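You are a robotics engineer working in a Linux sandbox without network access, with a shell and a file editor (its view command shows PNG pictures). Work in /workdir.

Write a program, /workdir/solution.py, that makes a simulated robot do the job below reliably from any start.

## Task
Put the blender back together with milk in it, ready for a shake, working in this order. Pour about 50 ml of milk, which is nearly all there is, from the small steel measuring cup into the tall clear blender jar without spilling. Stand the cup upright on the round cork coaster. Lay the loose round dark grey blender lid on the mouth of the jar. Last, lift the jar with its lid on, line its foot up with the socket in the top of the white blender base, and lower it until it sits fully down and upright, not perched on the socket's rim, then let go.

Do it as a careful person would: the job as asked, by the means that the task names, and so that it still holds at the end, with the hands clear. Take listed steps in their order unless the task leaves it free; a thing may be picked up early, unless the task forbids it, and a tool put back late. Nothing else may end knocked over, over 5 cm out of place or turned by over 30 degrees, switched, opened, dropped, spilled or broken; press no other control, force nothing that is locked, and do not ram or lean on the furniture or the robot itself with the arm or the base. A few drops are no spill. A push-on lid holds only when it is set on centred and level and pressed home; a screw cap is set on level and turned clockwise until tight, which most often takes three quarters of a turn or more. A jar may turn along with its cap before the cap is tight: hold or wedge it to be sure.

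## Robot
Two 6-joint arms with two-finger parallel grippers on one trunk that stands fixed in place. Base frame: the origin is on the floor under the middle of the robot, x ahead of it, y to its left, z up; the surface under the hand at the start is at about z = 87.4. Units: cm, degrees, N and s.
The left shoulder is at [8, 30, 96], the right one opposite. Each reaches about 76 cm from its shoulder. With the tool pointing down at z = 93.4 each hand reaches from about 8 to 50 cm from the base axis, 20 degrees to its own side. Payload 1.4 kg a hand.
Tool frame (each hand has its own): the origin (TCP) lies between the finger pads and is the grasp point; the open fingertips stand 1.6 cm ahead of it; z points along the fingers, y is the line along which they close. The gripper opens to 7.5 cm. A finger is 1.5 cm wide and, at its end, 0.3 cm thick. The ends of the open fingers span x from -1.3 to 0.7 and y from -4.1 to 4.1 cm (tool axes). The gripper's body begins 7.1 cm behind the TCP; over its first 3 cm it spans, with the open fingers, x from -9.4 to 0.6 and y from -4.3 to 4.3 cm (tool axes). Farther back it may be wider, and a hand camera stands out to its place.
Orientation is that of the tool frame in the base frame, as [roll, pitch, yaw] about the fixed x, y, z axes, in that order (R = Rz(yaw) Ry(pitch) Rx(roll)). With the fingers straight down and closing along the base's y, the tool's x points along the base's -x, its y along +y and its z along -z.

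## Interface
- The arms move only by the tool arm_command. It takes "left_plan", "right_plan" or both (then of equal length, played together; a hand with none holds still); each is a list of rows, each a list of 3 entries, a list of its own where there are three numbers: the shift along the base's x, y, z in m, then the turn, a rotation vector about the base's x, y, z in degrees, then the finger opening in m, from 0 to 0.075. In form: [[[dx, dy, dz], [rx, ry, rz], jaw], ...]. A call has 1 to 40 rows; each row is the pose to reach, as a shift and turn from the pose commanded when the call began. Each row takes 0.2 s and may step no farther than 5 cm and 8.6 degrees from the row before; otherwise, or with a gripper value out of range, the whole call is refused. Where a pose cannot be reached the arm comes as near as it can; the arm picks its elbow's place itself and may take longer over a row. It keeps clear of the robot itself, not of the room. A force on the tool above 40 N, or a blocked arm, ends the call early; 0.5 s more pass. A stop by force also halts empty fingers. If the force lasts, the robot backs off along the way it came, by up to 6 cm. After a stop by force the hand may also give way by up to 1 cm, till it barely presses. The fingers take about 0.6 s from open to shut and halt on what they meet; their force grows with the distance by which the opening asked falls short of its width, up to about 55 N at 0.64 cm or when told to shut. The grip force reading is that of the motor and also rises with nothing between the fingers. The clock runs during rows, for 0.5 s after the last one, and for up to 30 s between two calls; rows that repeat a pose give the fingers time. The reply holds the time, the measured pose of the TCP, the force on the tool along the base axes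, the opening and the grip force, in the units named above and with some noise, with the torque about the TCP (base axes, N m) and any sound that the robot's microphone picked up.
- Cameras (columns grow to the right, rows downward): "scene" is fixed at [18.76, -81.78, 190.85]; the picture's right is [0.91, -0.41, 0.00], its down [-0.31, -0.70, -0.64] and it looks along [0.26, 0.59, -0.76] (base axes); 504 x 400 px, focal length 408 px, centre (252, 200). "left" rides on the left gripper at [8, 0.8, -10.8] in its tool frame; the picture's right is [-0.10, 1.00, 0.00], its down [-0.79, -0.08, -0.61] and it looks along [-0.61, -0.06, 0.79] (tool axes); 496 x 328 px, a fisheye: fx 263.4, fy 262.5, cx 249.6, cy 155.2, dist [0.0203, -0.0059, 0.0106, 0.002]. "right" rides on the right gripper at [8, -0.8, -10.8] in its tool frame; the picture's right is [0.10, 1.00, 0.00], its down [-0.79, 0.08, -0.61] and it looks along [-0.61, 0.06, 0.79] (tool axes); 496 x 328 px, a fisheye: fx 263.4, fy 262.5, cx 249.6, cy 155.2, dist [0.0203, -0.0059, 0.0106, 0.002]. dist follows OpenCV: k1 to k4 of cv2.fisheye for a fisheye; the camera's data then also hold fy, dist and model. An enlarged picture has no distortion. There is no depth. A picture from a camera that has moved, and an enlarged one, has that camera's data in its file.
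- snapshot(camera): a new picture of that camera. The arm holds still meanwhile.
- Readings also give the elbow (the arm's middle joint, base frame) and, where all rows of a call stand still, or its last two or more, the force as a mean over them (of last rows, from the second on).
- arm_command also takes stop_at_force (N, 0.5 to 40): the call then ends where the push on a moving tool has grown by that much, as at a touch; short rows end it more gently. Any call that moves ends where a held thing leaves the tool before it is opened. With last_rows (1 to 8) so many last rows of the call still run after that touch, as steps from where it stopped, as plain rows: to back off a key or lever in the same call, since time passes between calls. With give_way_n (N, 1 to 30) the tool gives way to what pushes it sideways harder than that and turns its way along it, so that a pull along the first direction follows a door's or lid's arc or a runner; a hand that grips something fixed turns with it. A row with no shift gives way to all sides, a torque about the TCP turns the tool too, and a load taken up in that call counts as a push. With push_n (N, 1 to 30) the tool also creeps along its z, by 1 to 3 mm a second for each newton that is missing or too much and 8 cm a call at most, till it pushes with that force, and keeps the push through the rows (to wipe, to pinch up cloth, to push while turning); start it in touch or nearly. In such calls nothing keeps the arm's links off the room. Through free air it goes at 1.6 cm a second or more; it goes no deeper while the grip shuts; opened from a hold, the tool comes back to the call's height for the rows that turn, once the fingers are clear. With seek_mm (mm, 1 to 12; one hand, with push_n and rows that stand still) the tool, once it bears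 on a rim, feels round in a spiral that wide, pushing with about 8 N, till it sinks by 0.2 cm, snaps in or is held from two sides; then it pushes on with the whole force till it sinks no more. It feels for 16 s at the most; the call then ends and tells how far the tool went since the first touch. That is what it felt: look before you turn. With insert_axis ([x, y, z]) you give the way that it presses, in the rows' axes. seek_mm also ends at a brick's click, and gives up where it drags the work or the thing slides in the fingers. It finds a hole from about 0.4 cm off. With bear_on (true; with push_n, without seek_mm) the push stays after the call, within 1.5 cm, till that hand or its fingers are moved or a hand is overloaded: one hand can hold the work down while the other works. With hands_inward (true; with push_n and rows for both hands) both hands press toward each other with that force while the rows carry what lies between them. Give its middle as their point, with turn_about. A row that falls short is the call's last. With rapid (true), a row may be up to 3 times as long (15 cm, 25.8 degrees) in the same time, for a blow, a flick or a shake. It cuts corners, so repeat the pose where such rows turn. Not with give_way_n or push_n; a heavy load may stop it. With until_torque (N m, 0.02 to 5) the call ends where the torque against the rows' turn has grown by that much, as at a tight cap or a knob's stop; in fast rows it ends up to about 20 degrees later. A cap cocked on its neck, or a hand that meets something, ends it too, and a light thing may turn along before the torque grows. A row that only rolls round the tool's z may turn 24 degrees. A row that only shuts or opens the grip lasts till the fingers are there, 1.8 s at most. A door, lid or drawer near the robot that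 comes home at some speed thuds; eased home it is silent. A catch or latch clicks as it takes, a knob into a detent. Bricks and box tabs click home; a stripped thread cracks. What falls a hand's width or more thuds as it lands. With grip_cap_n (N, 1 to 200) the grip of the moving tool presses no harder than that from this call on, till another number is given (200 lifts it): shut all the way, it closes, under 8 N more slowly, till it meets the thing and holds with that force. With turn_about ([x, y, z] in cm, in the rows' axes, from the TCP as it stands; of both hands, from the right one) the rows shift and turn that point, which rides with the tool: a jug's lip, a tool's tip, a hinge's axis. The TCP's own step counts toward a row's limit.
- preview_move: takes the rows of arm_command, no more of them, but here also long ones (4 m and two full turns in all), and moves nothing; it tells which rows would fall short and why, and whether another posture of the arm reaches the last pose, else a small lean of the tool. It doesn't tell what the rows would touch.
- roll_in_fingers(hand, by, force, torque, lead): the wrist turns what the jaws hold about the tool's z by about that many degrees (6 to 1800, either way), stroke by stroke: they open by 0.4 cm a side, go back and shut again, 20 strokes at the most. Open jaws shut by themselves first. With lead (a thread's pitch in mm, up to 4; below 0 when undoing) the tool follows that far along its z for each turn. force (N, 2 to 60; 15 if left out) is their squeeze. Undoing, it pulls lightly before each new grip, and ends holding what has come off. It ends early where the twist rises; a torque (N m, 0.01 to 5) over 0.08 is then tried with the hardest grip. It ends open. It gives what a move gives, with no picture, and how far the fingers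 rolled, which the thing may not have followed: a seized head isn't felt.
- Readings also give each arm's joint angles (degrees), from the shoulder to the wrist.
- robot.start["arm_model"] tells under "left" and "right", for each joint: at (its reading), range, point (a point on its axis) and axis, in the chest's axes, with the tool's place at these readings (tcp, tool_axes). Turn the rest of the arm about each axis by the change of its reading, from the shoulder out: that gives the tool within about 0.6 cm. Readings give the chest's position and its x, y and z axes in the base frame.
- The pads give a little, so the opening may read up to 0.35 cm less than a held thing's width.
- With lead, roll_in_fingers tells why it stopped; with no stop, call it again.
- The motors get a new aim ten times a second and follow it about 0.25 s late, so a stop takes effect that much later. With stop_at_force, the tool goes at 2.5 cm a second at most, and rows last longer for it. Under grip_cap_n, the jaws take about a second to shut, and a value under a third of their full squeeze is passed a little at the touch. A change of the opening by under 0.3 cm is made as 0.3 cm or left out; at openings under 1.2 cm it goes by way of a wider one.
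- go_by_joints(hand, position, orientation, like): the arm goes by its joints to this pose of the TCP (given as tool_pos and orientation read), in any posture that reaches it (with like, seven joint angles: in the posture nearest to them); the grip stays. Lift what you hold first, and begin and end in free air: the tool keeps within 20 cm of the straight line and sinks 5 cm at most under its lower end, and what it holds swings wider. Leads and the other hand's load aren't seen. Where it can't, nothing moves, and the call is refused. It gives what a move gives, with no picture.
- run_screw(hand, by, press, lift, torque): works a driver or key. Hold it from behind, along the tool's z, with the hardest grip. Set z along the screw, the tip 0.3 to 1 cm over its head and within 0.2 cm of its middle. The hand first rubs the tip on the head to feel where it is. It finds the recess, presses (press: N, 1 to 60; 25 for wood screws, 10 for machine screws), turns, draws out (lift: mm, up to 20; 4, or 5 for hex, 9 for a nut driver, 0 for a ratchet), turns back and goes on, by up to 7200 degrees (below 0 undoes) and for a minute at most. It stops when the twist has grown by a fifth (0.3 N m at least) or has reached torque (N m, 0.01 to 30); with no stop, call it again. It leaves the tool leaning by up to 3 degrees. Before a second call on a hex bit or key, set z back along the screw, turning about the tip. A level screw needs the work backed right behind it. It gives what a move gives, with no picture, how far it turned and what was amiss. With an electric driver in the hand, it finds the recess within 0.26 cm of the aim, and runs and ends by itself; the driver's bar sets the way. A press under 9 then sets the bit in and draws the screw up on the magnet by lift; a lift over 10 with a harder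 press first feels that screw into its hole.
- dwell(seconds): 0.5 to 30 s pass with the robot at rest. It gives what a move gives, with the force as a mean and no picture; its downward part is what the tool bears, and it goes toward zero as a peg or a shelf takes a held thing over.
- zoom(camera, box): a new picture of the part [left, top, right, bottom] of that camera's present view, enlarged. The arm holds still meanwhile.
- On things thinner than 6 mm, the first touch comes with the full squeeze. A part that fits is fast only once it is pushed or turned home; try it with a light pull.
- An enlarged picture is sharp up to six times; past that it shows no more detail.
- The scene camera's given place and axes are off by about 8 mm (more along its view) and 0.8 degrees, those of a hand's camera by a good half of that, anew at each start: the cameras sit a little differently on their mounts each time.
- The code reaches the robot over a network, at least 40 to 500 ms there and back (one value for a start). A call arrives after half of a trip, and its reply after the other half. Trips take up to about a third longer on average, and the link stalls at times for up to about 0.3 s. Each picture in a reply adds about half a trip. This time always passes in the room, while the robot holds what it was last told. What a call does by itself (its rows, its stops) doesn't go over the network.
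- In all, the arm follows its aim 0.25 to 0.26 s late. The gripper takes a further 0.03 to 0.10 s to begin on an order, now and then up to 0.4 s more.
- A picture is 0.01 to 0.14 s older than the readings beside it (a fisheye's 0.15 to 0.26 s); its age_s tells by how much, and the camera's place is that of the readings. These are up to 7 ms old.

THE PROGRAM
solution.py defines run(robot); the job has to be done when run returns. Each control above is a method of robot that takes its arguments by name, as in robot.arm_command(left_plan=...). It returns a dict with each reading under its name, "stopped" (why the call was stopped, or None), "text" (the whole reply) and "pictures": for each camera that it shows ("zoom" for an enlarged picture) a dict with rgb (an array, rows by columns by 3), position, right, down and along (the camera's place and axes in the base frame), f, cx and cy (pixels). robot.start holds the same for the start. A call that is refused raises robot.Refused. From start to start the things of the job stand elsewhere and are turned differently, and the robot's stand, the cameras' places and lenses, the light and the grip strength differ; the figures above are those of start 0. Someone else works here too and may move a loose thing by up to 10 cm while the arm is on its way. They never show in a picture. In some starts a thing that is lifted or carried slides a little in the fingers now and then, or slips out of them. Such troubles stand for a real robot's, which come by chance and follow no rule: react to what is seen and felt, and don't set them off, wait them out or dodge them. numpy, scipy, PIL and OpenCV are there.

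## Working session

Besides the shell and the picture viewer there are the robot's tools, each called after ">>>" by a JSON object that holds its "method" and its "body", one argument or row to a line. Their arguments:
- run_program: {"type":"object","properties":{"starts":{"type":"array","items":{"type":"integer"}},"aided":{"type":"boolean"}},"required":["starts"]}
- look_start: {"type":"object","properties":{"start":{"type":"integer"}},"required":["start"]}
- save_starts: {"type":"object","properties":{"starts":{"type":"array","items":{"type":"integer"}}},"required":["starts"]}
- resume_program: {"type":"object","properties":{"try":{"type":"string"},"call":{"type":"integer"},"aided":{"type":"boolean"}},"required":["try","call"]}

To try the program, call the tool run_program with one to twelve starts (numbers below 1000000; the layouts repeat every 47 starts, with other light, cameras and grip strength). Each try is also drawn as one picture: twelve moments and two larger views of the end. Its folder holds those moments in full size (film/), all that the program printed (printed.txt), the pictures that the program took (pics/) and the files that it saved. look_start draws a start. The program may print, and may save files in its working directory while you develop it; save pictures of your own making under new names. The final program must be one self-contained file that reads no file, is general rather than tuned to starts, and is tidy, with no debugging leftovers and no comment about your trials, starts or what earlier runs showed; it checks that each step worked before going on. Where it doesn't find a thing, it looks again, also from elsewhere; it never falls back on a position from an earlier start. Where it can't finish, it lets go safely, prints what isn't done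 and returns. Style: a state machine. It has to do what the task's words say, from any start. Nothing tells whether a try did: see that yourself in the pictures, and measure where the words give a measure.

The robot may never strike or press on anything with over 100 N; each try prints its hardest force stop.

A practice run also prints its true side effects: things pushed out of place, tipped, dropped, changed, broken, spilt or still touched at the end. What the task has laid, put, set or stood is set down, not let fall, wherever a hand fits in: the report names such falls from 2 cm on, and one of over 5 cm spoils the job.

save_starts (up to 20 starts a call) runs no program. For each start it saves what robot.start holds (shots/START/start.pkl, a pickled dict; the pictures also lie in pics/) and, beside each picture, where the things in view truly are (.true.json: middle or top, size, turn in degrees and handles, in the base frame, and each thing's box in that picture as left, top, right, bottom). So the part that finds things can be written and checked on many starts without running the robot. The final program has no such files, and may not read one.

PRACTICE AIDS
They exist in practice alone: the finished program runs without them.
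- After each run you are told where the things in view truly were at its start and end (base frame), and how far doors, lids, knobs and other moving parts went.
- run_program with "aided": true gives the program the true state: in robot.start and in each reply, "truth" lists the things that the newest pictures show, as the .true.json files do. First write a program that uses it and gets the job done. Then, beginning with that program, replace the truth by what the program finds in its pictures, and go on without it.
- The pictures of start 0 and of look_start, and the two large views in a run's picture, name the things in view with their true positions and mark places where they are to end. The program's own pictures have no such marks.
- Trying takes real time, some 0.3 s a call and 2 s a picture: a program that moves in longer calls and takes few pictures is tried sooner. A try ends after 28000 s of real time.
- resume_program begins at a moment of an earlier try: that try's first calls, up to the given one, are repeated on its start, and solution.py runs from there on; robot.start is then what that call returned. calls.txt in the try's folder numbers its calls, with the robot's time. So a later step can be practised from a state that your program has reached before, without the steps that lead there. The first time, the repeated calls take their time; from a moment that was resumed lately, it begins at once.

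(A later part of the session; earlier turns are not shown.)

>>> {"method": "run_program", "body": {
  "starts": [0,1,5,12,17,23,24,38],
  "aided": true
}}

```text
start 0: the program ran to its end; ended at 411 s after 322 calls; force stops 0; side effects: none; picture: runs/038_start0/film.png
truly, at the start (base frame, cm): measuring cup middle [49.5, -33.8, 94.0], turned -173.0 degrees; blender jar middle [48.7, -6.2, 102.4], turned -117.0 degrees; cork coaster middle [45.2, 15.9, 91.6], turned -55.0 degrees; blender jar lid middle [50.0, -50.0, 93.5], turned -180.0 degrees; blender base jar seat top [76.5, -26.5, 104.9], turned -80.0 degrees; knotted salt sachet middle [47.5, 38.5, 95.5], turned 180.0 degrees; crumpled freezer bag middle [57.0, 54.0, 93.1], turned 180.0 degrees; coffee carafe middle [46.1, -86.3, 104.2], turned 138.0 degrees; small cutting board middle [56.0, 58.5, 91.6], turned -180.0 degrees; corner cupboard door middle [25.3, -69.9, 48.7], turned to 0.0 degrees (shut 0.0, open 100.0); pot cupboard right door middle [39.9, 27.1, 48.7], turned to 0.0 degrees (shut 0.0, open 100.0)
truly, at the end (base frame, cm): measuring cup middle [41.8, 14.7, 94.5], turned -151.0 degrees; blender jar middle [74.7, -24.5, 115.9], turned -45.0 degrees; cork coaster middle [45.4, 16.2, 91.6], turned -56.0 degrees; blender jar lid middle [76.5, -26.4, 128.4], turned -150.0 degrees; blender base jar seat top [76.5, -26.5, 104.9], turned -80.0 degrees; knotted salt sachet middle [47.5, 38.5, 95.5], turned 180.0 degrees; aluminium dutch pot middle [-7.3, -76.5, 97.7], turned -155.0 degrees; aluminium dutch pot lid middle [-7.3, -76.5, 104.8], turned -155.0 degrees
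truly, parts that move: corner cupboard door turns from 0 (shut) to 100 (open) degrees: 0 at the start, 0 to 0 on the way, 0 at the end; pot cupboard right door turns from 0 (shut) to 100 (open) degrees: 0 at the start, 0 to 0 on the way, 0 at the end; coffee maker brew button slides from 0 (shut) to 3 (open) mm: -0 at the start, -0 to -0 on the way, -0 at the end; blender base dial turns from 0 (shut) to 140 (open) degrees: 0 at the start, 0 to 0 on the way, 0 at the end; kettle switch turns from 0 (shut) to 14 (open) degrees: 0 at the start, 0 to 0 on the way, 0 at the end; breakfast top drawer slides from 0 (shut) to 400 (open) mm: 0 at the start, 0 to 0 on the way, 0 at the end; kettle lid turns from 0 (shut) to 82 (open) degrees: -0 at the start, -0 to -0 on the way, -0 at the end; toaster browning dial turns from 0 (shut) to 250 (open) degrees: 100 at the start, 100 to 100 on the way, 100 at the end
About 50 of 67 ml are in the jar.
The blender is ready.

start 1: the program ran to its end; ended at 444 s after 330 calls; force stops 0; side effects: none; picture: runs/038_start1/film.png
truly, at the start (base frame, cm): measuring cup middle [50.4, -29.4, 94.0], turned -177.0 degrees; blender jar middle [54.6, -15.0, 102.4], turned 180.0 degrees; cork coaster middle [43.8, 11.4, 91.6], turned 110.0 degrees; blender jar lid middle [50.0, -55.0, 93.5], turned -180.0 degrees; blender base jar seat top [76.5, -31.5, 104.9], turned -80.0 degrees; knotted salt sachet middle [47.5, 33.5, 95.5], turned 180.0 degrees; crumpled freezer bag middle [57.0, 49.0, 93.1], turned 180.0 degrees; small cutting board middle [56.0, 53.5, 91.6], turned -180.0 degrees; breakfast top drawer middle [57.8, -16.7, 70.4], slid to 0.0 (shut 0.0, open 40.0); blender base dial middle [66.7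, -33.2, 98.4], turned to 0.0 degrees (shut 0.0, open 140.0); pot cupboard right door middle [39.9, 22.1, 48.7], turned to 0.0 degrees (shut 0.0, open 100.0); kettle switch middle [69.4, -46.0, 95.2], turned to 0.0 degrees (shut 0.0, open 14.0)
truly, at the end (base frame, cm): measuring cup middle [40.1, 10.7, 94.5], turned -162.0 degrees; blender jar middle [74.3, -32.7, 115.9], turned 32.0 degrees; cork coaster middle [44.0, 11.6, 91.6], turned 109.0 degrees; blender jar lid middle [76.5, -31.4, 128.4], turned -134.0 degrees; blender base jar seat top [76.5, -31.5, 104.9], turned -80.0 degrees; knotted salt sachet middle [47.5, 33.5, 95.5], turned 180.0 degrees; aluminium dutch pot lid middle [-7.3, -81.5, 104.8], turned -155.0 degrees; aluminium dutch pot middle [-7.3, -81.5, 97.7], turned -155.0 degrees; small cutting board middle [56.0, 53.5, 91.6], turned -180.0 degrees; crumpled freezer bag middle [57.0, 49.0, 93.1], turned 180.0 degrees
truly, parts that move: breakfast top drawer slides from 0 (shut) to 400 (open) mm: 0 at the start, 0 to 0 on the way, 0 at the end; blender base dial turns from 0 (shut) to 140 (open) degrees: 0 at the start, 0 to 0 on the way, 0 at the end; pot cupboard right door turns from 0 (shut) to 100 (open) degrees: 0 at the start, 0 to 0 on the way, 0 at the end; kettle switch turns from 0 (shut) to 14 (open) degrees: 0 at the start, 0 to 0 on the way, 0 at the end; kettle lid turns from 0 (shut) to 82 (open) degrees: -0 at the start, -0 to -0 on the way, -0 at the end; coffee maker brew button slides from 0 (shut) to 3 (open) mm: -0 at the start, -0 to -0 on the way, -0 at the end; toaster cancel button slides from 0 (shut) to 2 (open) mm: -0 at the start, -0 to -0 on the way, -0 at the end; toaster browning dial turns from 0 (shut)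 to 250 (open) degrees: 100 at the start, 100 to 100 on the way, 100 at the end
About 47 of 67 ml are in the jar.
The blender is ready.

start 5: the program ran to its end; ended at 572 s after 409 calls; force stops 0; side effects: none; picture: runs/038_start5/film.png
truly, at the start (base frame, cm): measuring cup middle [51.0, -33.7, 94.0], turned -6.0 degrees; blender jar middle [46.4, -11.7, 102.4], turned 156.0 degrees; cork coaster middle [52.4, 6.8, 91.6], turned -90.0 degrees; blender jar lid middle [50.0, -50.0, 93.5], turned -180.0 degrees; blender base jar seat top [76.5, -26.5, 104.9], turned -80.0 degrees; knotted salt sachet middle [47.5, 38.5, 95.5], turned 180.0 degrees; crumpled freezer bag middle [57.0, 54.0, 93.1], turned 180.0 degrees; coffee carafe middle [46.1, -86.3, 104.2], turned 138.0 degrees; small cutting board middle [56.0, 58.5, 91.6], turned -180.0 degrees; coffee maker brew button middle [41.0, -80.0, 118.6], slid to -0.0 (shut 0.0, open 0.3); corner cupboard door middle [25.3, -69.9, 48.7], turned to 0.0 degrees (shut 0.0, open 100.0); pot cupboard right door middle [39.9, 27.1, 48.7], turned to 0.0 degrees (shut 0.0, open 100.0)
truly, at the end (base frame, cm): measuring cup middle [48.8, 6.7, 94.5], turned 179.0 degrees; blender jar middle [74.1, -27.7, 115.9], turned 30.0 degrees; cork coaster middle [52.6, 6.9, 91.6], turned -91.0 degrees; blender jar lid middle [76.3, -26.4, 128.4], turned -136.0 degrees; blender base jar seat top [76.5, -26.5, 104.9], turned -80.0 degrees; knotted salt sachet middle [47.5, 38.5, 95.5], turned 180.0 degrees; aluminium dutch pot lid middle [-7.3, -76.5, 104.8], turned -155.0 degrees; aluminium dutch pot middle [-7.3, -76.5, 97.7], turned -155.0 degrees
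truly, parts that move: coffee maker brew button slides from 0 (shut) to 3 (open) mm: -0 at the start, -0 to -0 on the way, -0 at the end; corner cupboard door turns from 0 (shut) to 100 (open) degrees: 0 at the start, 0 to 0 on the way, 0 at the end; pot cupboard right door turns from 0 (shut) to 100 (open) degrees: 0 at the start, 0 to 0 on the way, 0 at the end; blender base dial turns from 0 (shut) to 140 (open) degrees: 0 at the start, 0 to 0 on the way, 0 at the end; kettle switch turns from 0 (shut) to 14 (open) degrees: 0 at the start, 0 to 0 on the way, 0 at the end; kettle lid turns from 0 (shut) to 82 (open) degrees: -0 at the start, -0 to -0 on the way, -0 at the end; toaster browning dial turns from 0 (shut) to 250 (open) degrees: 100 at the start, 100 to 100 on the way, 100 at the end; toaster lever slides from 0 (shut) to 74 (open) mm: -0 at the start, -0 to -0 on the way, -0 at the end
About 49 of 68 ml are in the jar.
lay_lid: the lid does not lie flat on the jar
The blender is ready.

start 12: the program ran to its end; ended at 655 s after 423 calls; force stops 0; side effects: none; picture: runs/038_start12/film.png
truly, at the start (base frame, cm): measuring cup middle [41.9, -29.1, 94.0], turned -75.0 degrees; blender jar middle [45.0, -10.8, 102.4], turned -2.0 degrees; cork coaster middle [49.9, 5.8, 91.6], turned -148.0 degrees; blender jar lid middle [50.0, -50.0, 93.5], turned -180.0 degrees; blender base jar seat top [76.5, -26.5, 104.9], turned -80.0 degrees; knotted salt sachet middle [47.5, 38.5, 95.5], turned 180.0 degrees; crumpled freezer bag middle [57.0, 54.0, 93.1], turned 180.0 degrees; small cutting board middle [56.0, 58.5, 91.6], turned -180.0 degrees; blender base dial middle [66.7, -28.2, 98.4], turned to 0.0 degrees (shut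 0.0, open 140.0); kettle switch middle [69.4, -41.0, 95.2], turned to 0.0 degrees (shut 0.0, open 14.0); pot cupboard right door middle [39.9, 27.1, 48.7], turned to 0.0 degrees (shut 0.0, open 100.0); breakfast top drawer middle [57.8, -11.7, 70.4], slid to 0.0 (shut 0.0, open 40.0)
truly, at the end (base frame, cm): measuring cup middle [46.3, 4.6, 94.5], turned -167.0 degrees; blender jar middle [74.3, -25.1, 115.9], turned -30.0 degrees; cork coaster middle [50.1, 5.9, 91.6], turned -148.0 degrees; blender jar lid middle [76.6, -26.4, 128.4], turned -37.0 degrees; knotted salt sachet middle [47.5, 38.5, 95.5], turned 180.0 degrees; aluminium dutch pot lid middle [-7.3, -76.5, 104.8], turned -155.0 degrees; aluminium dutch pot middle [-7.3, -76.5, 97.7], turned -155.0 degrees
truly, parts that move: blender base dial turns from 0 (shut) to 140 (open) degrees: 0 at the start, 0 to 0 on the way, 0 at the end; kettle switch turns from 0 (shut) to 14 (open) degrees: 0 at the start, 0 to 0 on the way, 0 at the end; pot cupboard right door turns from 0 (shut) to 100 (open) degrees: 0 at the start, 0 to 0 on the way, 0 at the end; breakfast top drawer slides from 0 (shut) to 400 (open) mm: 0 at the start, 0 to 0 on the way, 0 at the end; toaster cancel button slides from 0 (shut) to 2 (open) mm: -0 at the start, -0 to -0 on the way, -0 at the end; kettle lid turns from 0 (shut) to 82 (open) degrees: -0 at the start, -0 to -0 on the way, -0 at the end; toaster browning dial turns from 0 (shut) to 250 (open) degrees: 100 at the start, 100 to 100 on the way, 100 at the end; toaster lever slides from 0 (shut) to 74 (open) mm: -0 at the start, -0 to -0 on the way, -0 at the end
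pour: there is no free way for the cup
About 48 of 66 ml are in the jar.
lay_lid: stopped in row 9 (right hand): the held thing left the tool; the commanded pose is now the measured one
The blender is ready.

start 17: the program ran to its end; ended at 574 s after 387 calls; force stops 0; side effects: none; picture: runs/038_start17/film.png
truly, at the start (base frame, cm): measuring cup middle [51.1, -23.1, 94.0], turned -166.0 degrees; blender jar middle [49.9, -1.8, 102.4], turned 81.0 degrees; cork coaster middle [54.0, 21.6, 91.6], turned 27.0 degrees; blender jar lid middle [50.0, -40.0, 93.5], turned -180.0 degrees; blender base jar seat top [76.5, -16.5, 104.9], turned -80.0 degrees; knotted salt sachet middle [47.5, 48.5, 95.5], turned 180.0 degrees; blender base dial middle [66.7, -18.2, 98.4], turned to 0.0 degrees (shut 0.0, open 140.0); kettle switch middle [69.4, -31.0, 95.2], turned to 0.0 degrees (shut 0.0, open 14.0); pot cupboard right door middle [39.9, 37.1, 48.7], turned to 0.0 degrees (shut 0.0, open 100.0); broccoli floret middle [68.3, 15.1, 101.3], turned -31.0 degrees; broccoli floret middle [68.2, 18.7, 105.2], turned -104.0 degrees; breakfast top drawer middle [57.8, -1.7, 70.4], slid to 0.0 (shut 0.0, open 40.0); crumpled freezer bag middle [57.0, 64.0, 93.1], turned 180.0 degrees; broccoli floret middle [71.4, 13.5, 96.0], turned -87.0 degrees; broccoli floret middle [70.0, 10.7, 98.8], turned 165.0 degrees
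truly, at the end (base frame, cm): measuring cup middle [50.9, 19.9, 94.5], turned -150.0 degrees; blender jar middle [74.1, -15.3, 115.9], turned -30.0 degrees; cork coaster middle [54.3, 21.9, 91.6], turned 26.0 degrees; blender jar lid middle [76.4, -16.6, 128.4], turned -162.0 degrees; aluminium dutch pot lid middle [-7.3, -66.5, 104.8], turned -155.0 degrees; aluminium dutch pot middle [-7.3, -66.5, 97.7], turned -155.0 degrees; knotted salt sachet middle [47.5, 48.5, 95.5], turned 180.0 degrees
truly, parts that move: blender base dial turns from 0 (shut) to 140 (open) degrees: 0 at the start, 0 to 0 on the way, 0 at the end; kettle switch turns from 0 (shut) to 14 (open) degrees: 0 at the start, 0 to 0 on the way, 0 at the end; pot cupboard right door turns from 0 (shut) to 100 (open) degrees: 0 at the start, 0 to 0 on the way, 0 at the end; breakfast top drawer slides from 0 (shut) to 400 (open) mm: 0 at the start, 0 to 0 on the way, 0 at the end; coffee maker brew button slides from 0 (shut) to 3 (open) mm: -0 at the start, -0 to -0 on the way, -0 at the end; kettle lid turns from 0 (shut) to 82 (open) degrees: -0 at the start, -0 to -0 on the way, -0 at the end; toaster cancel button slides from 0 (shut) to 2 (open) mm: -0 at the start, -0 to -0 on the way, -0 at the end; toaster browning dial turns from 0 (shut) to 250 (open) degrees: 100 at the start, 100 to 100 on the way, 100 at the end
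About 51 of 61 ml are in the jar.
The blender is ready.

start 23: the program ran to its end; ended at 503 s after 377 calls; force stops 0; side effects: none; picture: runs/038_start23/film.png
truly, at the start (base frame, cm): measuring cup middle [46.8, -14.3, 94.0], turned 131.0 degrees; blender jar middle [49.3, 5.0, 102.4], turned -168.0 degrees; cork coaster middle [51.3, 23.9, 91.6], turned 42.0 degrees; blender jar lid middle [50.0, -40.0, 93.5], turned -180.0 degrees; blender base jar seat top [76.5, -16.5, 104.9], turned -80.0 degrees; knotted salt sachet middle [47.5, 48.5, 95.5], turned 180.0 degrees; blender base dial middle [66.7, -18.2, 98.4], turned to 0.0 degrees (shut 0.0, open 140.0); kettle switch middle [69.4, -31.0, 95.2], turned to 0.0 degrees (shut 0.0, open 14.0); pot cupboard right door middle [39.9, 37.1, 48.7], turned to 0.0 degrees (shut 0.0, open 100.0); broccoli floret middle [70.2, 20.8, 100.8], turned -107.0 degrees; broccoli floret middle [68.3, 15.1, 101.3], turned -31.0 degrees; broccoli floret middle [68.2, 18.7, 105.2], turned -104.0 degrees; breakfast top drawer middle [57.8, -1.7, 70.4], slid to 0.0 (shut 0.0, open 40.0); crumpled freezer bag middle [57.0, 64.0, 93.1], turned 180.0 degrees; broccoli floret middle [71.4, 13.5, 96.0], turned -87.0 degrees; broccoli floret middle [70.0, 10.7, 98.8], turned 165.0 degrees
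truly, at the end (base frame, cm): measuring cup middle [48.1, 26.0, 94.5], turned 150.0 degrees; blender jar middle [74.6, -18.1, 115.9], turned 43.0 degrees; cork coaster middle [51.6, 23.9, 91.6], turned 42.0 degrees; blender jar lid middle [76.5, -16.3, 128.4], turned 176.0 degrees; aluminium dutch pot lid middle [-7.3, -66.5, 104.8], turned -155.0 degrees; aluminium dutch pot middle [-7.3, -66.5, 97.7], turned -155.0 degrees; knotted salt sachet middle [47.5, 48.5, 95.5], turned 180.0 degrees
truly, parts that move: blender base dial turns from 0 (shut) to 140 (open) degrees: 0 at the start, 0 to 0 on the way, 0 at the end; kettle switch turns from 0 (shut) to 14 (open) degrees: 0 at the start, 0 to 0 on the way, 0 at the end; pot cupboard right door turns from 0 (shut) to 100 (open) degrees: 0 at the start, 0 to 0 on the way, 0 at the end; breakfast top drawer slides from 0 (shut) to 400 (open) mm: 0 at the start, 0 to 0 on the way, 0 at the end; toaster cancel button slides from 0 (shut) to 2 (open) mm: -0 at the start, -0 to -0 on the way, -0 at the end; kettle lid turns from 0 (shut) to 82 (open) degrees: -0 at the start, -0 to -0 on the way, -0 at the end; toaster browning dial turns from 0 (shut) to 250 (open) degrees: 100 at the start, 100 to 100 on the way, 100 at the end; toaster lever slides from 0 (shut) to 74 (open) mm: -0 at the start, -0 to -0 on the way, -0 at the end
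About 50 of 65 ml are in the jar.
The blender is ready.

start 24: the program ran to its end; ended at 485 s after 410 calls; force stops 0; side effects: none; picture: runs/038_start24/film.png
truly, at the start (base frame, cm): measuring cup middle [51.5, -30.7, 94.0], turned -173.0 degrees; blender jar middle [54.6, -15.0, 102.4], turned 180.0 degrees; cork coaster middle [45.4, 15.2, 91.6], turned -130.0 degrees; blender jar lid middle [50.0, -55.0, 93.5], turned -180.0 degrees; blender base jar seat top [76.5, -31.5, 104.9], turned -80.0 degrees; knotted salt sachet middle [47.5, 33.5, 95.5], turned 180.0 degrees; crumpled freezer bag middle [57.0, 49.0, 93.1], turned 180.0 degrees; small cutting board middle [56.0, 53.5, 91.6], turned -180.0 degrees; breakfast top drawer middle [57.8, -16.7, 70.4], slid to 0.0 (shut 0.0, open 40.0); blender base dial middle [66.7, -33.2, 98.4], turned to 0.0 degrees (shut 0.0, open 140.0); pot cupboard right door middle [39.9, 22.1, 48.7], turned to 0.0 degrees (shut 0.0, open 100.0); kettle switch middle [69.4, -46.0, 95.2], turned to 0.0 degrees (shut 0.0, open 14.0)
truly, at the end (base frame, cm): measuring cup middle [42.3, 13.6, 94.5], turned -148.0 degrees; blender jar middle [74.3, -32.7, 115.9], turned 29.0 degrees; cork coaster middle [45.6, 15.5, 91.6], turned -131.0 degrees; blender jar lid middle [76.6, -31.5, 128.4], turned 118.0 degrees; blender base jar seat top [76.5, -31.5, 104.9], turned -80.0 degrees; knotted salt sachet middle [47.5, 33.5, 95.5], turned 180.0 degrees; small cutting board middle [56.0, 53.5, 91.6], turned -180.0 degrees; crumpled freezer bag middle [57.0, 49.0, 93.1], turned 180.0 degrees; aluminium dutch pot middle [-7.3, -81.5, 97.7], turned -155.0 degrees; aluminium dutch pot lid middle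 [-7.3, -81.5, 104.8], turned -155.0 degrees
truly, parts that move: breakfast top drawer slides from 0 (shut) to 400 (open) mm: 0 at the start, 0 to 0 on the way, 0 at the end; blender base dial turns from 0 (shut) to 140 (open) degrees: 0 at the start, 0 to 0 on the way, 0 at the end; pot cupboard right door turns from 0 (shut) to 100 (open) degrees: 0 at the start, 0 to 0 on the way, 0 at the end; kettle switch turns from 0 (shut) to 14 (open) degrees: 0 at the start, 0 to 0 on the way, 0 at the end; kettle lid turns from 0 (shut) to 82 (open) degrees: -0 at the start, -0 to -0 on the way, -0 at the end; coffee maker brew button slides from 0 (shut) to 3 (open) mm: -0 at the start, -0 to -0 on the way, -0 at the end; toaster cancel button slides from 0 (shut) to 2 (open) mm: -0 at the start, -0 to -0 on the way, -0 at the end; toaster browning dial turns from 0 (shut) to 250 (open) degrees: 100 at the start, 100 to 100 on the way, 100 at the end
stand_cup: the coaster has moved
stand_cup: the coaster has moved
About 47 of 61 ml are in the jar.
The blender is ready.

start 38: the program ran to its end; ended at 944 s after 635 calls; force stops 0; side effects: none; picture: runs/038_start38/film.png
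truly, at the start (base frame, cm): measuring cup middle [45.4, -21.1, 94.0], turned -145.0 degrees; blender jar middle [42.6, 12.1, 102.4], turned -88.0 degrees; cork coaster middle [45.5, 28.7, 91.6], turned 6.0 degrees; blender jar lid middle [50.0, -40.0, 93.5], turned -180.0 degrees; blender base jar seat top [76.5, -16.5, 104.9], turned -80.0 degrees; knotted salt sachet middle [47.5, 48.5, 95.5], turned 180.0 degrees; kettle switch middle [69.4, -31.0, 95.2], turned to 0.0 degrees (shut 0.0, open 14.0); pot cupboard right door middle [39.9, 37.1, 48.7], turned to 0.0 degrees (shut 0.0, open 100.0); broccoli floret middle [68.2, 18.7, 105.2], turned -104.0 degrees; broccoli floret middle [68.3, 15.1, 101.3], turned -31.0 degrees; blender base dial middle [66.7, -18.2, 98.4], turned to 0.0 degrees (shut 0.0, open 140.0); crumpled freezer bag middle [57.0, 64.0, 93.1], turned 180.0 degrees; coffee carafe middle [46.1, -76.3, 104.2], turned 138.0 degrees; broccoli floret middle [71.4, 13.5, 96.0], turned -87.0 degrees; broccoli floret middle [70.0, 10.7, 98.8], turned 165.0 degrees
truly, at the end (base frame, cm): measuring cup middle [41.6, 30.7, 94.5], turned 152.0 degrees; blender jar middle [74.3, -15.2, 115.9], turned -31.0 degrees; cork coaster middle [45.6, 28.6, 91.6], turned 6.0 degrees; blender jar lid middle [76.6, -16.6, 128.4], turned -103.0 degrees; blender base jar seat top [76.5, -16.5, 104.9], turned -80.0 degrees; aluminium dutch pot middle [-7.3, -66.5, 97.7], turned -155.0 degrees; aluminium dutch pot lid middle [-7.3, -66.5, 104.8], turned -155.0 degrees; knotted salt sachet middle [47.5, 48.5, 95.5], turned 180.0 degrees
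truly, parts that move: kettle switch turns from 0 (shut) to 14 (open) degrees: 0 at the start, 0 to 0 on the way, 0 at the end; pot cupboard right door turns from 0 (shut) to 100 (open) degrees: 0 at the start, 0 to 0 on the way, 0 at the end; blender base dial turns from 0 (shut) to 140 (open) degrees: 0 at the start, 0 to 0 on the way, 0 at the end; coffee maker brew button slides from 0 (shut) to 3 (open) mm: -0 at the start, -0 to -0 on the way, -0 at the end; kettle lid turns from 0 (shut) to 82 (open) degrees: -0 at the start, -0 to -0 on the way, -0 at the end; toaster cancel button slides from 0 (shut) to 2 (open) mm: -0 at the start, -0 to -0 on the way, -0 at the end; toaster browning dial turns from 0 (shut) to 250 (open) degrees: 100 at the start, 100 to 100 on the way, 100 at the end; breakfast top drawer slides from 0 (shut) to 400 (open) mm: 0 at the start, 0 to 0 on the way, 0 at the end
take_cup: the cup is not where the hand went for it
stand_cup: the coaster has moved
stand_cup: the coaster has moved
About 48 of 63 ml are in the jar.
lay_lid: the lid does not lie flat on the jar
seat_jar: stopped in row 2 (right hand): the arm was blocked; the commanded pose is now the measured one
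The blender is ready.
```

```bash
cd /workdir && cp -r src dev/src_038 && for s in 5 12; do echo "--- $s"; grep -B7 -A5 -E "PRINT [a-z_]+:" runs/038_start$s/log.txt | cut -c1-175 | sed 's/  */ /g'; done; grep -h SOUND runs/038_*/log.txt | head
```

```text
--- 5
 394 #267 == lay_lid real 614 cpu 84 pics 149
 405 #275 refine jar True (45.27,-8.19,91.40 h-91.4 t0.0) d [ 0.06 -0.03 0. ] [0.39] TRUE [44.6, -11.1, 102.4] y88.0 t0 z91.4 L41
 405 #277 held lid (44.88,-8.06,115.16 h103.9 t0.4) d [-0.11 -0. 0.07] [ 0.7 -0.3 -0.3] [0.28 0.34] w 3.84 TRUE [44.3, -8.4, 117.3] y-78.0 t0 z115.1 L42
 409 #280 held lid (45.24,-8.27,114.65 h103.1 t0.2) d [-0.01 0. 0. ] [ 0. -0. -0.2] [0.28 0.35] w 3.84 TRUE [44.7, -8.6, 116.7] y-78.0 t0 z114.6 L43
 420 #287 lowered [ 0.25 -0.04 0.58]
 424 #291 refine jar True (45.21,-8.09,91.40 h-91.5 t0.0) d [-0.06 0.1 0. ] [0.36] TRUE [44.6, -11.1, 102.4] y88.0 t0 z91.4 L44
 424 #293 see_askew lid True (45.60,-8.27,113.09 h0.0 t3.4) d [ 0.08 -0.04 0.29] [0.35 0.38] TRUE [44.9, -8.6, 115.2] y-78.0 t4 z112.4 L45
 424 #293 PRINT lay_lid: the lid does not lie flat on the jar
 424 #293 == recover real 657 cpu 90 pics 161
 428 #295 == take_lid real 659 cpu 91 pics 162
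 428 #296 refine lid False (45.60,-8.27,113.09 h0.0 t3.4) d [0. 0. 0.] [0.33] TRUE [44.9, -8.6, 115.2] y-78.0 t4 z112.4 L46
 434 #299 refine lid True (45.59,-8.35,113.10 h0.0 t3.4) d [-0.01 -0.08 0. ] [0.78] TRUE [44.9, -8.6, 115.2] y-78.0 t4 z112.4 L47
 434 #300 refine jar True (45.18,-8.09,91.40 h-91.4 t0.0) d [-0.03 0.01 0. ] [0.49] TRUE [44.6, -11.1, 102.4] y88.0 t0 z91.4 L48
--- 12
 233 #140 == take_cup real 358 cpu 59 pics 79
 233 #141 refine cup True (46.54,-22.60,91.40 h-151.4 t0.0) d [0.03 0.29 0. ] [0.38] TRUE [40.7, -25.3, 94.0] y-152.0 t0 z91.4 L17
 233 #142 refine jar True (49.65,-10.27,91.40 h178.7 t0.0) d [-0.02 -0.01 0. ] [0.5] TRUE [45.0, -10.8, 102.4] y-2.0 t0 z91.4 L18
 233 #142 plan cup 0.0 right hdl52 None
 249 #153 closed 1.76
 253 #157 held cup (46.72,-22.88,93.52 h-151.3 t2.0) d [-0.11 -0.21 0.12] [-1.8 -1.1 -0. ] [0.42 0.27] w 1.76 TRUE [40.8, -25.5, 96.0] y-152.0 t1 z93.3 L19
 256 #158 == pour real 400 cpu 61 pics 86
 256 #158 PRINT pour: there is no free way for the cup
 256 #158 == recover real 404 cpu 66 pics 86
 262 #160 == take_cup real 410 cpu 66 pics 87
 262 #161 refine jar True (49.66,-10.25,91.40 h179.3 t0.0) d [0.01 0.02 0. ] [0.48] TRUE [45.0, -10.8, 102.4] y-2.0 t0 z91.4 L20
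 262 #161 plan cup 0.0 right hdl52 None
 265 #162 == pour real 414 cpu 67 pics 88
--
 432 #263 refine lid True (52.42,-49.21,91.40 h0.0 t0.0) d [ 0. -0. 0.] [0.61] TRUE [50.0, -50.0, 93.5] y-180.0 t0 z91.4 L38
 432 #264 refine jar True (46.28,-12.06,91.40 h121.5 t0.0) d [-0.06 0.08 0. ] [0.44] TRUE [42.9, -10.6, 102.4] y-58.0 t0 z91.4 L39
 432 #264 plan lid 0.1 right hdl52 None
 455 #277 closed 3.85
 459 #281 held lid (52.65,-48.84,93.07 h-0.0 t1.5) d [ 0.25 0.14 -0.18] [ 0.5 0.5 -0.2] [0.21 0.15] w 3.85 TRUE [50.3, -49.7, 95.2] y180.0 t1 z92.9 L40
 463 #282 == lay_lid real 776 cpu 95 pics 145
 467 #284 STOPPED arm_command stopped in row 9 (right hand): the held thing left the tool; the commanded pose is now the measured one
 467 #284 PRINT lay_lid: stopped in row 9 (right hand): the held thing left the tool; the commanded pose is now the measured one
 467 #284 == recover real 787 cpu 95 pics 146
 473 #289 missing? lid [0.01 0.37] TRUE [48.4, -42.2, 93.5] y-170.0 t0 z91.4 L41
 473 #290 missing? lid [0.01 0.37] TRUE [48.4, -42.2, 93.5] y-170.0 t0 z91.4 L42
 473 #291 refine lid False (50.91,-39.08,91.40 h0.0 t0.0) d [0. 0. 0.] [0.03] TRUE [48.4, -42.2, 93.5] y-170.0 t0 z91.4 L43
 473 #292 fit lid (50.72,-41.42,91.40 h0.0 t0.0) d [-0.19 -2.34] sure 1.33 [0.56] TRUE [48.4, -42.2, 93.5] y-170.0 t0 z91.4 L44
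```

```bash
cd /workdir && for s in 0 1 5 12 17 23 24 38; do echo "--- $s"; grep -B3 "see_askew lid" runs/038_start$s/log.txt | grep -v '^--' | cut -c10-175 | sed 's/  */ /g; s/ d \[[^]]*\]//; s/ z[0-9.]* L/ L/' ; done
```

```text
--- 0
 held lid (44.62,-7.07,114.58 h29.4 t0.3) [-0. 0. -0.5] [0.35 0.32] w 3.85 TRUE [44.3, -7.4, 116.8] y-150.0 t1 L35
 lowered [ 0.02 0.04 -0.12]
 refine jar True (44.67,-7.19,91.40 h134.3 t0.0) [0.55] TRUE [42.6, -5.6, 102.4] y-46.0 t0 L36
 see_askew lid True (44.81,-6.94,112.57 h-0.0 t0.7) [0.53 0.28] TRUE [44.4, -7.4, 114.9] y-150.0 t0 L37
--- 1
 held lid (49.39,-18.67,114.56 h90.7 t0.1) [0.1 0.1 0.7] [0.27 0.35] w 3.86 TRUE [48.7, -18.8, 116.7] y-89.0 t1 L36
 lowered [ 0.04 0.08 -0.06]
 refine jar True (49.33,-18.72,91.40 h-104.7 t0.0) [0.49] TRUE [48.0, -21.3, 102.4] y76.0 t0 L37
 see_askew lid True (49.30,-18.73,112.68 h-0.0 t0.1) [0.61 0.27] TRUE [48.7, -18.7, 114.9] y-90.0 t0 L38
--- 5
 held lid (45.24,-8.27,114.65 h103.1 t0.2) [ 0. -0. -0.2] [0.28 0.35] w 3.84 TRUE [44.7, -8.6, 116.7] y-78.0 t0 L43
 lowered [ 0.25 -0.04 0.58]
 refine jar True (45.21,-8.09,91.40 h-91.5 t0.0) [0.36] TRUE [44.6, -11.1, 102.4] y88.0 t0 L44
 see_askew lid True (45.60,-8.27,113.09 h0.0 t3.4) [0.35 0.38] TRUE [44.9, -8.6, 115.2] y-78.0 t4 L45
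 held lid (45.37,-8.13,114.81 h-2.2 t1.4) [ 0.4 0.5 -0.8] [0.29 0.3 ] w 3.84 TRUE [44.9, -8.5, 116.9] y-79.0 t2 L51
 lowered [ 0.05 -0. 0.05]
 refine jar True (45.27,-8.19,91.40 h-91.5 t0.0) [0.44] TRUE [44.6, -11.1, 102.4] y88.0 t0 L52
 see_askew lid True (45.26,-8.02,112.74 h-0.0 t0.7) [0.33 0.36] TRUE [44.7, -8.5, 114.9] y-78.0 t0 L53
--- 12
 held lid (46.32,-12.18,114.41 h107.8 t0.9) [-0.5 0.6 0.5] [0.5 0.25] w 3.85 TRUE [44.3, -12.8, 116.5] y-64.0 t0 L52
 lowered [ 0.06 -0.01 0.08]
 refine jar True (46.35,-12.15,91.40 h122.5 t0.0) [0.56] TRUE [42.9, -10.6, 102.4] y-58.0 t0 L53
 see_askew lid True (46.31,-12.08,112.82 h0.0 t0.4) [0.68 0.15] TRUE [44.3, -12.8, 114.9] y-65.0 t0 L54
--- 17
 held lid (44.48,6.25,115.10 h13.9 t0.4) [ 0.3 -0.4 -0.4] [0.52 0.24] w 3.87 TRUE [44.1, 5.9, 117.5] y-119.0 t0 L43
 lowered [ 0.07 0.08 -0.26]
 refine jar True (44.39,6.20,91.40 h-165.5 t0.0) [0.51] TRUE [41.6, 5.4, 102.4] y13.0 t0 L44
 see_askew lid True (44.53,6.43,112.50 h-0.0 t0.2) [0.62 0.36] TRUE [44.1, 6.1, 114.9] y-118.0 t0 L45
--- 23
 held lid (45.46,12.16,114.71 h44.8 t1.2) [-0.5 -1.2 0.2] [0.35 0.3 ] w 3.84 TRUE [44.5, 11.9, 116.8] y-138.0 t2 L40
 lowered [ 0.02 -0.11 -0.04]
 refine jar True (45.44,12.16,91.40 h-90.0 t0.0) [0.57] TRUE [44.5, 9.3, 102.4] y89.0 t0 L41
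 see_askew lid True (45.40,12.09,112.71 h-0.0 t0.7) [0.52 0.3 ] TRUE [44.5, 11.9, 114.9] y-138.0 t0 L42
--- 24
 held lid (44.76,-33.07,114.71 h-15.4 t0.4) [-0.5 -0.2 0.6] [0.42 0.27] w 3.85 TRUE [44.3, -33.7, 117.0] y163.0 t0 L72
 lowered [ 0.02 -0.04 -0.22]
 refine jar True (44.44,-33.40,91.40 h-105.0 t0.0) [0.5] TRUE [43.5, -36.2, 102.4] y73.0 t0 L73
 see_askew lid True (44.74,-33.06,112.50 h0.0 t0.2) [0.39 0.31] TRUE [44.3, -33.7, 114.9] y162.0 t0 L74
--- 38
 held lid (47.81,17.15,114.56 h30.5 t0.2) [ 0.1 -0.1 0.3] [0.5 0.29] w 3.84 TRUE [48.3, 16.9, 116.8] y-121.0 t1 L70
 lowered [ 0.03 -0.11 0.32]
 refine jar True (47.79,17.27,91.40 h135.4 t0.0) [0.49] TRUE [46.5, 18.9, 102.4] y-45.0 t0 L71
 see_askew lid True (47.69,17.03,112.82 h-0.0 t3.4) [0.51 0.27] TRUE [48.2, 16.8, 115.2] y-122.0 t4 L72
 held lid (47.77,17.28,114.71 h-0.1 t0.2) [ 0.3 0.1 -0.6] [0.52 0.3 ] w 3.84 TRUE [48.2, 16.9, 117.1] y-120.0 t0 L78
 lowered [-0.03 0.01 -0.25]
 refine jar True (47.84,17.17,91.40 h135.0 t0.0) [0.46] TRUE [46.5, 18.9, 102.4] y-45.0 t0 L79
 see_askew lid True (47.82,17.32,112.51 h-0.0 t0.3) [0.54 0.26] TRUE [48.3, 17.1, 114.9] y-119.0 t0 L80
```

```bash
cd /workdir && for s in 24 38; do echo "--- $s"; grep -B4 -A3 -E "PRINT (take_cup|stand_cup|seat_jar):" runs/038_start$s/log.txt | cut -c5-175 | sed 's/  */ /g' | grep -v "== rec"; done
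```

```text
--- 24
 #146 fit coaster (60.59,6.34,91.40 h0.0 t0.0) d [-0. 0.08] sure 1.57 [0.66] TRUE [45.4, 15.2, 91.6] y-130.0 t0 z91.4 L23
 #146 plan cup 0.0 right hdl52 None
 #149 missing? coaster [-0.05 0.76] TRUE [45.4, 15.2, 91.6] y-130.0 t0 z91.4 L24
 #150 missing? coaster [-0.02 0.76] TRUE [45.4, 15.2, 91.6] y-130.0 t0 z91.4 L25
 #150 PRINT stand_cup: the coaster has moved
 #151 missing? coaster [-0.05 0.76] TRUE [45.4, 15.2, 91.6] y-130.0 t0 z91.4 L26
 #152 missing? coaster [-0.01 0.76] TRUE [45.4, 15.2, 91.6] y-130.0 t0 z91.4 L27

 #157 refine coaster True (64.11,12.92,91.40 h0.0 t0.0) d [-0.02 -0.01 0. ] [0.64] TRUE [45.4, 15.2, 91.6] y-130.0 t0 z91.4 L31
 #157 plan cup 4.1 right hdl52 (56.45,-2.61,91.40 h165.0 t0.0)
 #162 missing? coaster [0.05 0.88] TRUE [45.4, 15.2, 91.6] y-130.0 t0 z91.4 L32
 #163 missing? coaster [0.04 0.88] TRUE [45.4, 15.2, 91.6] y-130.0 t0 z91.4 L33
 #163 PRINT stand_cup: the coaster has moved
 #164 missing? coaster [0.05 0.88] TRUE [45.4, 15.2, 91.6] y-130.0 t0 z91.4 L34
 #165 missing? coaster [0.04 0.88] TRUE [45.4, 15.2, 91.6] y-130.0 t0 z91.4 L35
--- 38
 #136 refine jar True (42.21,9.71,91.40 h91.9 t0.0) d [-0.03 0.02 0. ] [0.45] TRUE [42.6, 12.1, 102.4] y-88.0 t0 z91.4 L19
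 #136 plan cup 0.0 left hdl52 None
 #151 fit cup (47.51,-17.84,91.40 h165.0 t0.0) d [-0.06 0.05] sure 1.61 [0.63] [0.48] TRUE [43.7, -17.1, 94.0] y165.0 t0 z91.4 L20
 #152 fit cup (47.51,-17.89,91.40 h165.1 t0.0) d [ 0. -0.05] sure 1.89 [0.68] [0.65] TRUE [43.7, -17.1, 94.0] y165.0 t0 z91.4 L21
 #152 PRINT take_cup: the cup is not where the hand went for it
 #154 == take_cup real 356 cpu 63 pics 95
 #155 refine cup True (47.48,-17.85,91.40 h165.3 t0.0) d [-0.03 0.04 0. ] [0.72] TRUE [43.7, -17.1, 94.0] y165.0 t0 z91.4 L22

 #203 fit coaster (40.19,31.37,91.40 h0.0 t0.0) d [-0.13 0.27] sure 1.04 [0.44] TRUE [45.5, 28.7, 91.6] y6.0 t0 z91.4 L31
 #203 plan cup 0.0 left hdl52 None
 #206 missing? coaster [0.06 0.68] TRUE [45.5, 28.7, 91.6] y6.0 t0 z91.4 L32
 #207 missing? coaster [0.05 0.68] TRUE [45.5, 28.7, 91.6] y6.0 t0 z91.4 L33
 #207 PRINT stand_cup: the coaster has moved
 #208 missing? coaster [0.06 0.68] TRUE [45.5, 28.7, 91.6] y6.0 t0 z91.4 L34
 #209 missing? coaster [0.07 0.68] TRUE [45.5, 28.7, 91.6] y6.0 t0 z91.4 L35

 #214 refine coaster True (42.69,36.83,91.40 h0.0 t0.0) d [-0.03 0.03 0. ] [0.76] TRUE [45.5, 28.7, 91.6] y6.0 t0 z91.4 L39
 #214 plan cup 0.0 left hdl52 None
 #217 missing? coaster [-0.03 0.61] TRUE [45.5, 28.7, 91.6] y6.0 t0 z91.4 L40
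 #218 missing? coaster [-0.02 0.62] TRUE [45.5, 28.7, 91.6] y6.0 t0 z91.4 L41
 #218 PRINT stand_cup: the coaster has moved
 #219 missing? coaster [-0.03 0.61] TRUE [45.5, 28.7, 91.6] y6.0 t0 z91.4 L42
 #220 missing? coaster [-0.01 0.62] TRUE [45.5, 28.7, 91.6] y6.0 t0 z91.4 L43

 #473 helper True [ 0.3 -0.32 -0.53] eye [ 44. 23. 115.] base (76.08,-15.95,91.40 h0.0 t0.0) [0.16 0.12] L85
 #476 held closed jar (72.00,-17.92,108.77 h154.5 t20.7) d [-4.12 -2.01 -1.7 ] [-10.7 17.7 5.9] [0.54 0.23] w 1.69 TRUE [73.1, -15.2, 120.0] y-27.0 t21 z105.7 L86
 #484 held closed jar (73.53,-18.22,108.27 h144.5 t5.2) d [-3.48 -2.42 -1.32] [-5.5 9.5 -5.8] [0.72 0.24] w 1.72 TRUE [72.0, -16.5, 119.7] y-36.0 t5 z108.0 L87
 #487 STOPPED arm_command stopped in row 2 (right hand): the arm was blocked; the commanded pose is now the measured one
 #487 PRINT seat_jar: stopped in row 2 (right hand): the arm was blocked; the commanded pose is now the measured one
 #492 == take_jar real 1312 cpu 132 pics 249
 #493 refine base True (76.08,-15.97,91.40 h0.0 t0.0) d [-0. -0.01 0. ] [0.61] TRUE [76.5, -16.5, 104.9] y-80.0 tNone z0 L88
```

```bash
cd /workdir && grep -E "coaster" runs/038_start24/log.txt | cut -c6-150 | sed 's/  */ /g; s/TRUE.* L/L/' | head -24; echo; grep -E "coaster" runs/038_start38/log.txt | cut -c6-150 | sed 's/  */ /g; s/TRUE.* L/L/' | grep -v missing | head -20; sed -n '/== take_jar/,$p' runs/038_start38/log.txt | cut -c6-175 | sed 's/  */ /g' | head -42
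```

```text
#27 fit coaster (47.21,17.68,91.40 h0.0 t0.0) d [ 0.01 -0.03] sure 2.25 [0.94] L4
#85 refine coaster True (45.42,15.79,91.40 h0.0 t0.0) d [0.02 0.03 0. ] [0.95] L9
#139 refine coaster False (45.42,15.79,91.40 h0.0 t0.0) d [0. 0. 0.] [0.] L19
#140 refine coaster False (45.42,15.79,91.40 h0.0 t0.0) d [0. 0. 0.] [0.] L20
#141 fit coaster (38.23,23.00,91.40 h0.0 t0.0) d [-7.19 7.21] sure 0.84 [0.35] L21
#142 fit coaster (38.17,22.95,91.40 h0.0 t0.0) d [-0.06 -0.05] sure 0.91 [0.38] L22
#146 fit coaster (60.59,6.34,91.40 h0.0 t0.0) d [-0. 0.08] sure 1.57 [0.66] L23
#149 missing? coaster [-0.05 0.76] L24
#150 missing? coaster [-0.02 0.76] L25
#150 PRINT stand_cup: the coaster has moved
#151 missing? coaster [-0.05 0.76] L26
#152 missing? coaster [-0.01 0.76] L27
#153 refine coaster False (60.59,6.34,91.40 h0.0 t0.0) d [0. 0. 0.] [-0.02] L28
#154 fit coaster (64.09,12.89,91.40 h0.0 t0.0) d [3.5 6.55] sure 1.35 [0.57] L29
#155 fit coaster (64.13,12.92,91.40 h0.0 t0.0) d [0.05 0.03] sure 1.52 [0.64] L30
#157 refine coaster True (64.11,12.92,91.40 h0.0 t0.0) d [-0.02 -0.01 0. ] [0.64] L31
#162 missing? coaster [0.05 0.88] L32
#163 missing? coaster [0.04 0.88] L33
#163 PRINT stand_cup: the coaster has moved
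#164 missing? coaster [0.05 0.88] L34
#165 missing? coaster [0.04 0.88] L35
#166 refine coaster False (64.11,12.92,91.40 h0.0 t0.0) d [0. 0. 0.] [0.04] L36
#167 fit coaster (59.16,1.27,91.40 h0.0 t0.0) d [ -4.95 -11.65] sure 0.70 [0.29] L37
#168 refine coaster False (64.11,12.92,91.40 h0.0 t0.0) d [0. 0. 0.] [0.04] L38

#27 fit coaster (42.17,28.73,91.40 h0.0 t0.0) d [-0.05 0.03] sure 1.69 [0.71] L4
#85 refine coaster True (44.89,28.95,91.40 h0.0 t0.0) d [0.09 0.14 0. ] [0.78] L9
#200 refine coaster False (44.89,28.95,91.40 h0.0 t0.0) d [0. 0. 0.] [0.29] L28
#201 refine coaster False (44.89,28.95,91.40 h0.0 t0.0) d [0. 0. 0.] [0.3] L29
#202 fit coaster (40.32,31.10,91.40 h0.0 t0.0) d [-4.57 2.14] sure 1.04 [0.44] L30
#203 fit coaster (40.19,31.37,91.40 h0.0 t0.0) d [-0.13 0.27] sure 1.04 [0.44] L31
#207 PRINT stand_cup: the coaster has moved
#210 refine coaster False (40.19,31.37,91.40 h0.0 t0.0) d [0. 0. 0.] [0.09] L36
#211 fit coaster (42.72,36.80,91.40 h0.0 t0.0) d [2.53 5.43] sure 1.93 [0.81] L37
#212 fit coaster (42.72,36.80,91.40 h0.0 t0.0) d [0. 0.] sure 1.92 [0.81] L38
#214 refine coaster True (42.69,36.83,91.40 h0.0 t0.0) d [-0.03 0.03 0. ] [0.76] L39
#218 PRINT stand_cup: the coaster has moved
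#221 refine coaster False (42.69,36.83,91.40 h0.0 t0.0) d [0. 0. 0.] [-0.] L44
#222 fit coaster (44.86,28.95,91.40 h0.0 t0.0) d [ 2.17 -7.88] sure 1.71 [0.72] L45
#223 fit coaster (44.89,28.96,91.40 h0.0 t0.0) d [0.02 0. ] sure 1.80 [0.75] L46
#225 refine coaster True (44.89,28.95,91.40 h0.0 t0.0) d [ 0. -0.01 0. ] [0.75] L47
#245 refine coaster True (44.90,28.55,91.40 h0.0 t0.0) d [ 0.01 -0.4 0. ] [0.73] L51
#634 refine coaster True (44.91,28.56,91.40 h0.0 t0.0) d [0.01 0.01 0. ] [0.95] L106
#427 == take_jar real 1126 cpu 117 pics 223
#428 refine closed jar True (47.74,17.21,91.40 h135.1 t0.0) d [-0.1 0.04 0. ] [0.64] TRUE [46.5, 18.9, 102.4] y-45.0 t0 z91.4 L81
#429 refine base True (76.08,-15.95,91.40 h0.0 t0.0) d [0.01 0.01 0. ] [0.6] TRUE [76.5, -16.5, 104.9] y-80.0 tNone z0 L82
#429 plan closed jar 0.5 right b73/l106/z15 None
#446 closed 1.62
#450 held closed jar (47.45,16.60,92.03 h134.4 t3.0) d [-0.09 -0.4 -0.11] [-0.6 0.1 -1. ] [0.65 0.13] w 1.62 TRUE [46.5, 19.2, 102.6] y-45.0 t3 z91.1 L83
#451 == seat_jar real 1210 cpu 123 pics 233
#452 missing? cup [0.05 0.32] TRUE [41.6, 30.7, 94.5] y152.0 t0 z91.9 L84
#473 helper True [ 0.3 -0.32 -0.53] eye [ 44. 23. 115.] base (76.08,-15.95,91.40 h0.0 t0.0) [0.16 0.12] L85
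#476 held closed jar (72.00,-17.92,108.77 h154.5 t20.7) d [-4.12 -2.01 -1.7 ] [-10.7 17.7 5.9] [0.54 0.23] w 1.69 TRUE [73.1, -15.2, 120.0] y-27.0 t21 z105.7 L86
#484 held closed jar (73.53,-18.22,108.27 h144.5 t5.2) d [-3.48 -2.42 -1.32] [-5.5 9.5 -5.8] [0.72 0.24] w 1.72 TRUE [72.0, -16.5, 119.7] y-36.0 t5 z108.0 L87
#487 STOPPED arm_command stopped in row 2 (right hand): the arm was blocked; the commanded pose is now the measured one
#487 PRINT seat_jar: stopped in row 2 (right hand): the arm was blocked; the commanded pose is now the measured one
#487 == recover real 1306 cpu 131 pics 248
#492 == take_jar real 1312 cpu 132 pics 249
#493 refine base True (76.08,-15.97,91.40 h0.0 t0.0) d [-0. -0.01 0. ] [0.61] TRUE [76.5, -16.5, 104.9] y-80.0 tNone z0 L88
#493 plan closed jar 0.2 right b73/l106/z15 None
#494 == seat_jar real 1315 cpu 132 pics 250
#504 helper True [-0. 0.09 0.05] eye [ 50. 15. 113.] base (76.08,-15.97,91.40 h0.0 t0.0) [0.25 0.62] L89
#507 held closed jar (73.69,-18.26,110.97 h147.0 t7.5) d [-2.43 -2.05 -0.35] [-5.2 6.4 -2.8] [0.72 0.22] w 1.72 TRUE [72.8, -16.4, 122.4] y-34.0 t8 z110.1 L90
#516 held closed jar (76.67,-16.04,108.09 h149.4 t1.6) d [-0.27 -0.52 0.09] [-0.3 0.6 -1. ] [0.61 0.23] w 1.7 TRUE [74.5, -15.3, 119.4] y-31.0 t2 z108.0 L91
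#524 held closed jar (77.23,-15.65,107.83 h150.8 t2.8) d [ 0.18 0.02 -0.27] [-0.5 -0. 0.4] [0.66 0.3 ] w 1.7 TRUE [74.6, -14.9, 119.2] y-30.0 t3 z107.6 L92
#537 held closed jar (77.31,-15.67,107.53 h148.9 t2.5) d [1.48 0.82 1.18] [ 1.8 -5.7 0.3] [0.58 0.3 ] w 1.67 TRUE [74.8, -15.1, 118.8] y-31.0 t2 z107.4 L93
#541 held closed jar (76.88,-15.64,107.90 h149.0 t6.1) d [ 1.29 1.09 -0.13] [ 3.4 -3. 0.5] [0.63 0.25] w 1.67 TRUE [76.0, -15.0, 119.6] y-31.0 t6 z107.3 L94
#549 held closed jar (75.33,-16.86,107.95 h148.3 t2.4) d [-2.06 -1.2 -0.99] [-2.8 6.4 -1.7] [0.71 0.26] w 1.69 TRUE [73.5, -15.8, 119.5] y-32.0 t3 z108.1 L95
#557 held closed jar (77.32,-15.79,108.64 h149.5 t3.9) d [-0.06 -0.24 -0.1 ] [ 0. 0.1 -0.6] [0.63 0.25] w 1.68 TRUE [74.5, -15.4, 120.0] y-31.0 t4 z108.2 L96
#570 held closed jar (77.78,-15.70,107.35 h149.2 t5.0) d [1.88 1.02 1.31] [ 1.5 -6.5 1.3] [0.6 0.23] w 1.66 TRUE [74.6, -15.1, 118.6] y-31.0 t5 z106.7 L97
#574 held closed jar (77.17,-15.65,107.68 h148.9 t4.0) d [ 1.62 1.34 -0.01] [ 4. -4.4 0.6] [0.65 0.28] w 1.66 TRUE [75.8, -15.2, 119.4] y-31.0 t4 z107.5 L98
#580 held closed jar (74.04,-16.92,108.27 h147.1 t3.5) d [-2.96 -2.08 -1.11] [-3.8 8.8 -3.7] [0.71 0.27] w 1.7 TRUE [72.5, -15.8, 119.8] y-33.0 t4 z108.2 L99
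#588 held closed jar (77.20,-15.03,107.83 h150.1 t3.2) d [ 0.14 0.19 -0.33] [ 0.1 -0. 0.3] [0.64 0.29] w 1.69 TRUE [74.4, -14.6, 119.3] y-30.0 t3 z107.7 L100
#601 held closed jar (77.25,-15.59,107.15 h150.2 t3.3) d [1.49 0.95 0.98] [ 1.9 -5.2 1.5] [0.63 0.19] w 1.67 TRUE [74.3, -15.2, 118.7] y-30.0 t3 z107.1 L101
#605 held closed jar (75.91,-15.74,106.79 h149.5 t9.3) d [ 0.73 0.96 -0.12] [ 2.7 -1.4 0.5] [0.68 0.17] w 1.67 TRUE [75.6, -15.1, 118.5] y-31.0 t9 z105.7 L102
#613 held closed jar (76.78,-16.70,109.21 h148.9 t5.2) d [-0.44 -0.51 -0.62] [-0.5 1.7 -1. ] [0.66 0.17] w 1.68 TRUE [73.5, -16.3, 120.6] y-31.0 t5 z108.6 L103
#623 held closed jar (76.59,-15.75,104.72 h149.0 t4.2) d [ 0.36 -0.05 0.65] [-0.7 -1.7 0.6] [0.61 0.25] w 1.66 TRUE [73.6, -14.9, 116.0] y-31.0 t4 z104.3 L104
#628 == inspect real 1629 cpu 184 pics 302
#633 refine cup True (44.61,28.83,91.90 h152.1 t0.0) d [-0.04 -0. 0. ] [0.71] TRUE [41.6, 30.7, 94.5] y152.0 t0 z91.9 L105
#634 refine coaster True (44.91,28.56,91.40 h0.0 t0.0) d [0.01 0.01 0. ] [0.95] TRUE [45.6, 28.6, 91.6] y6.0 t0 z91.4 L106
#635 see_askew closed jar True (76.27,-15.93,104.68 h150.0 t0.5) d [-0.24 -0.24 -0.22] [0.63] TRUE [74.3, -15.2, 115.9] y-31.0 t0 z104.9 L107
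#635 PRINT The blender is ready.
```

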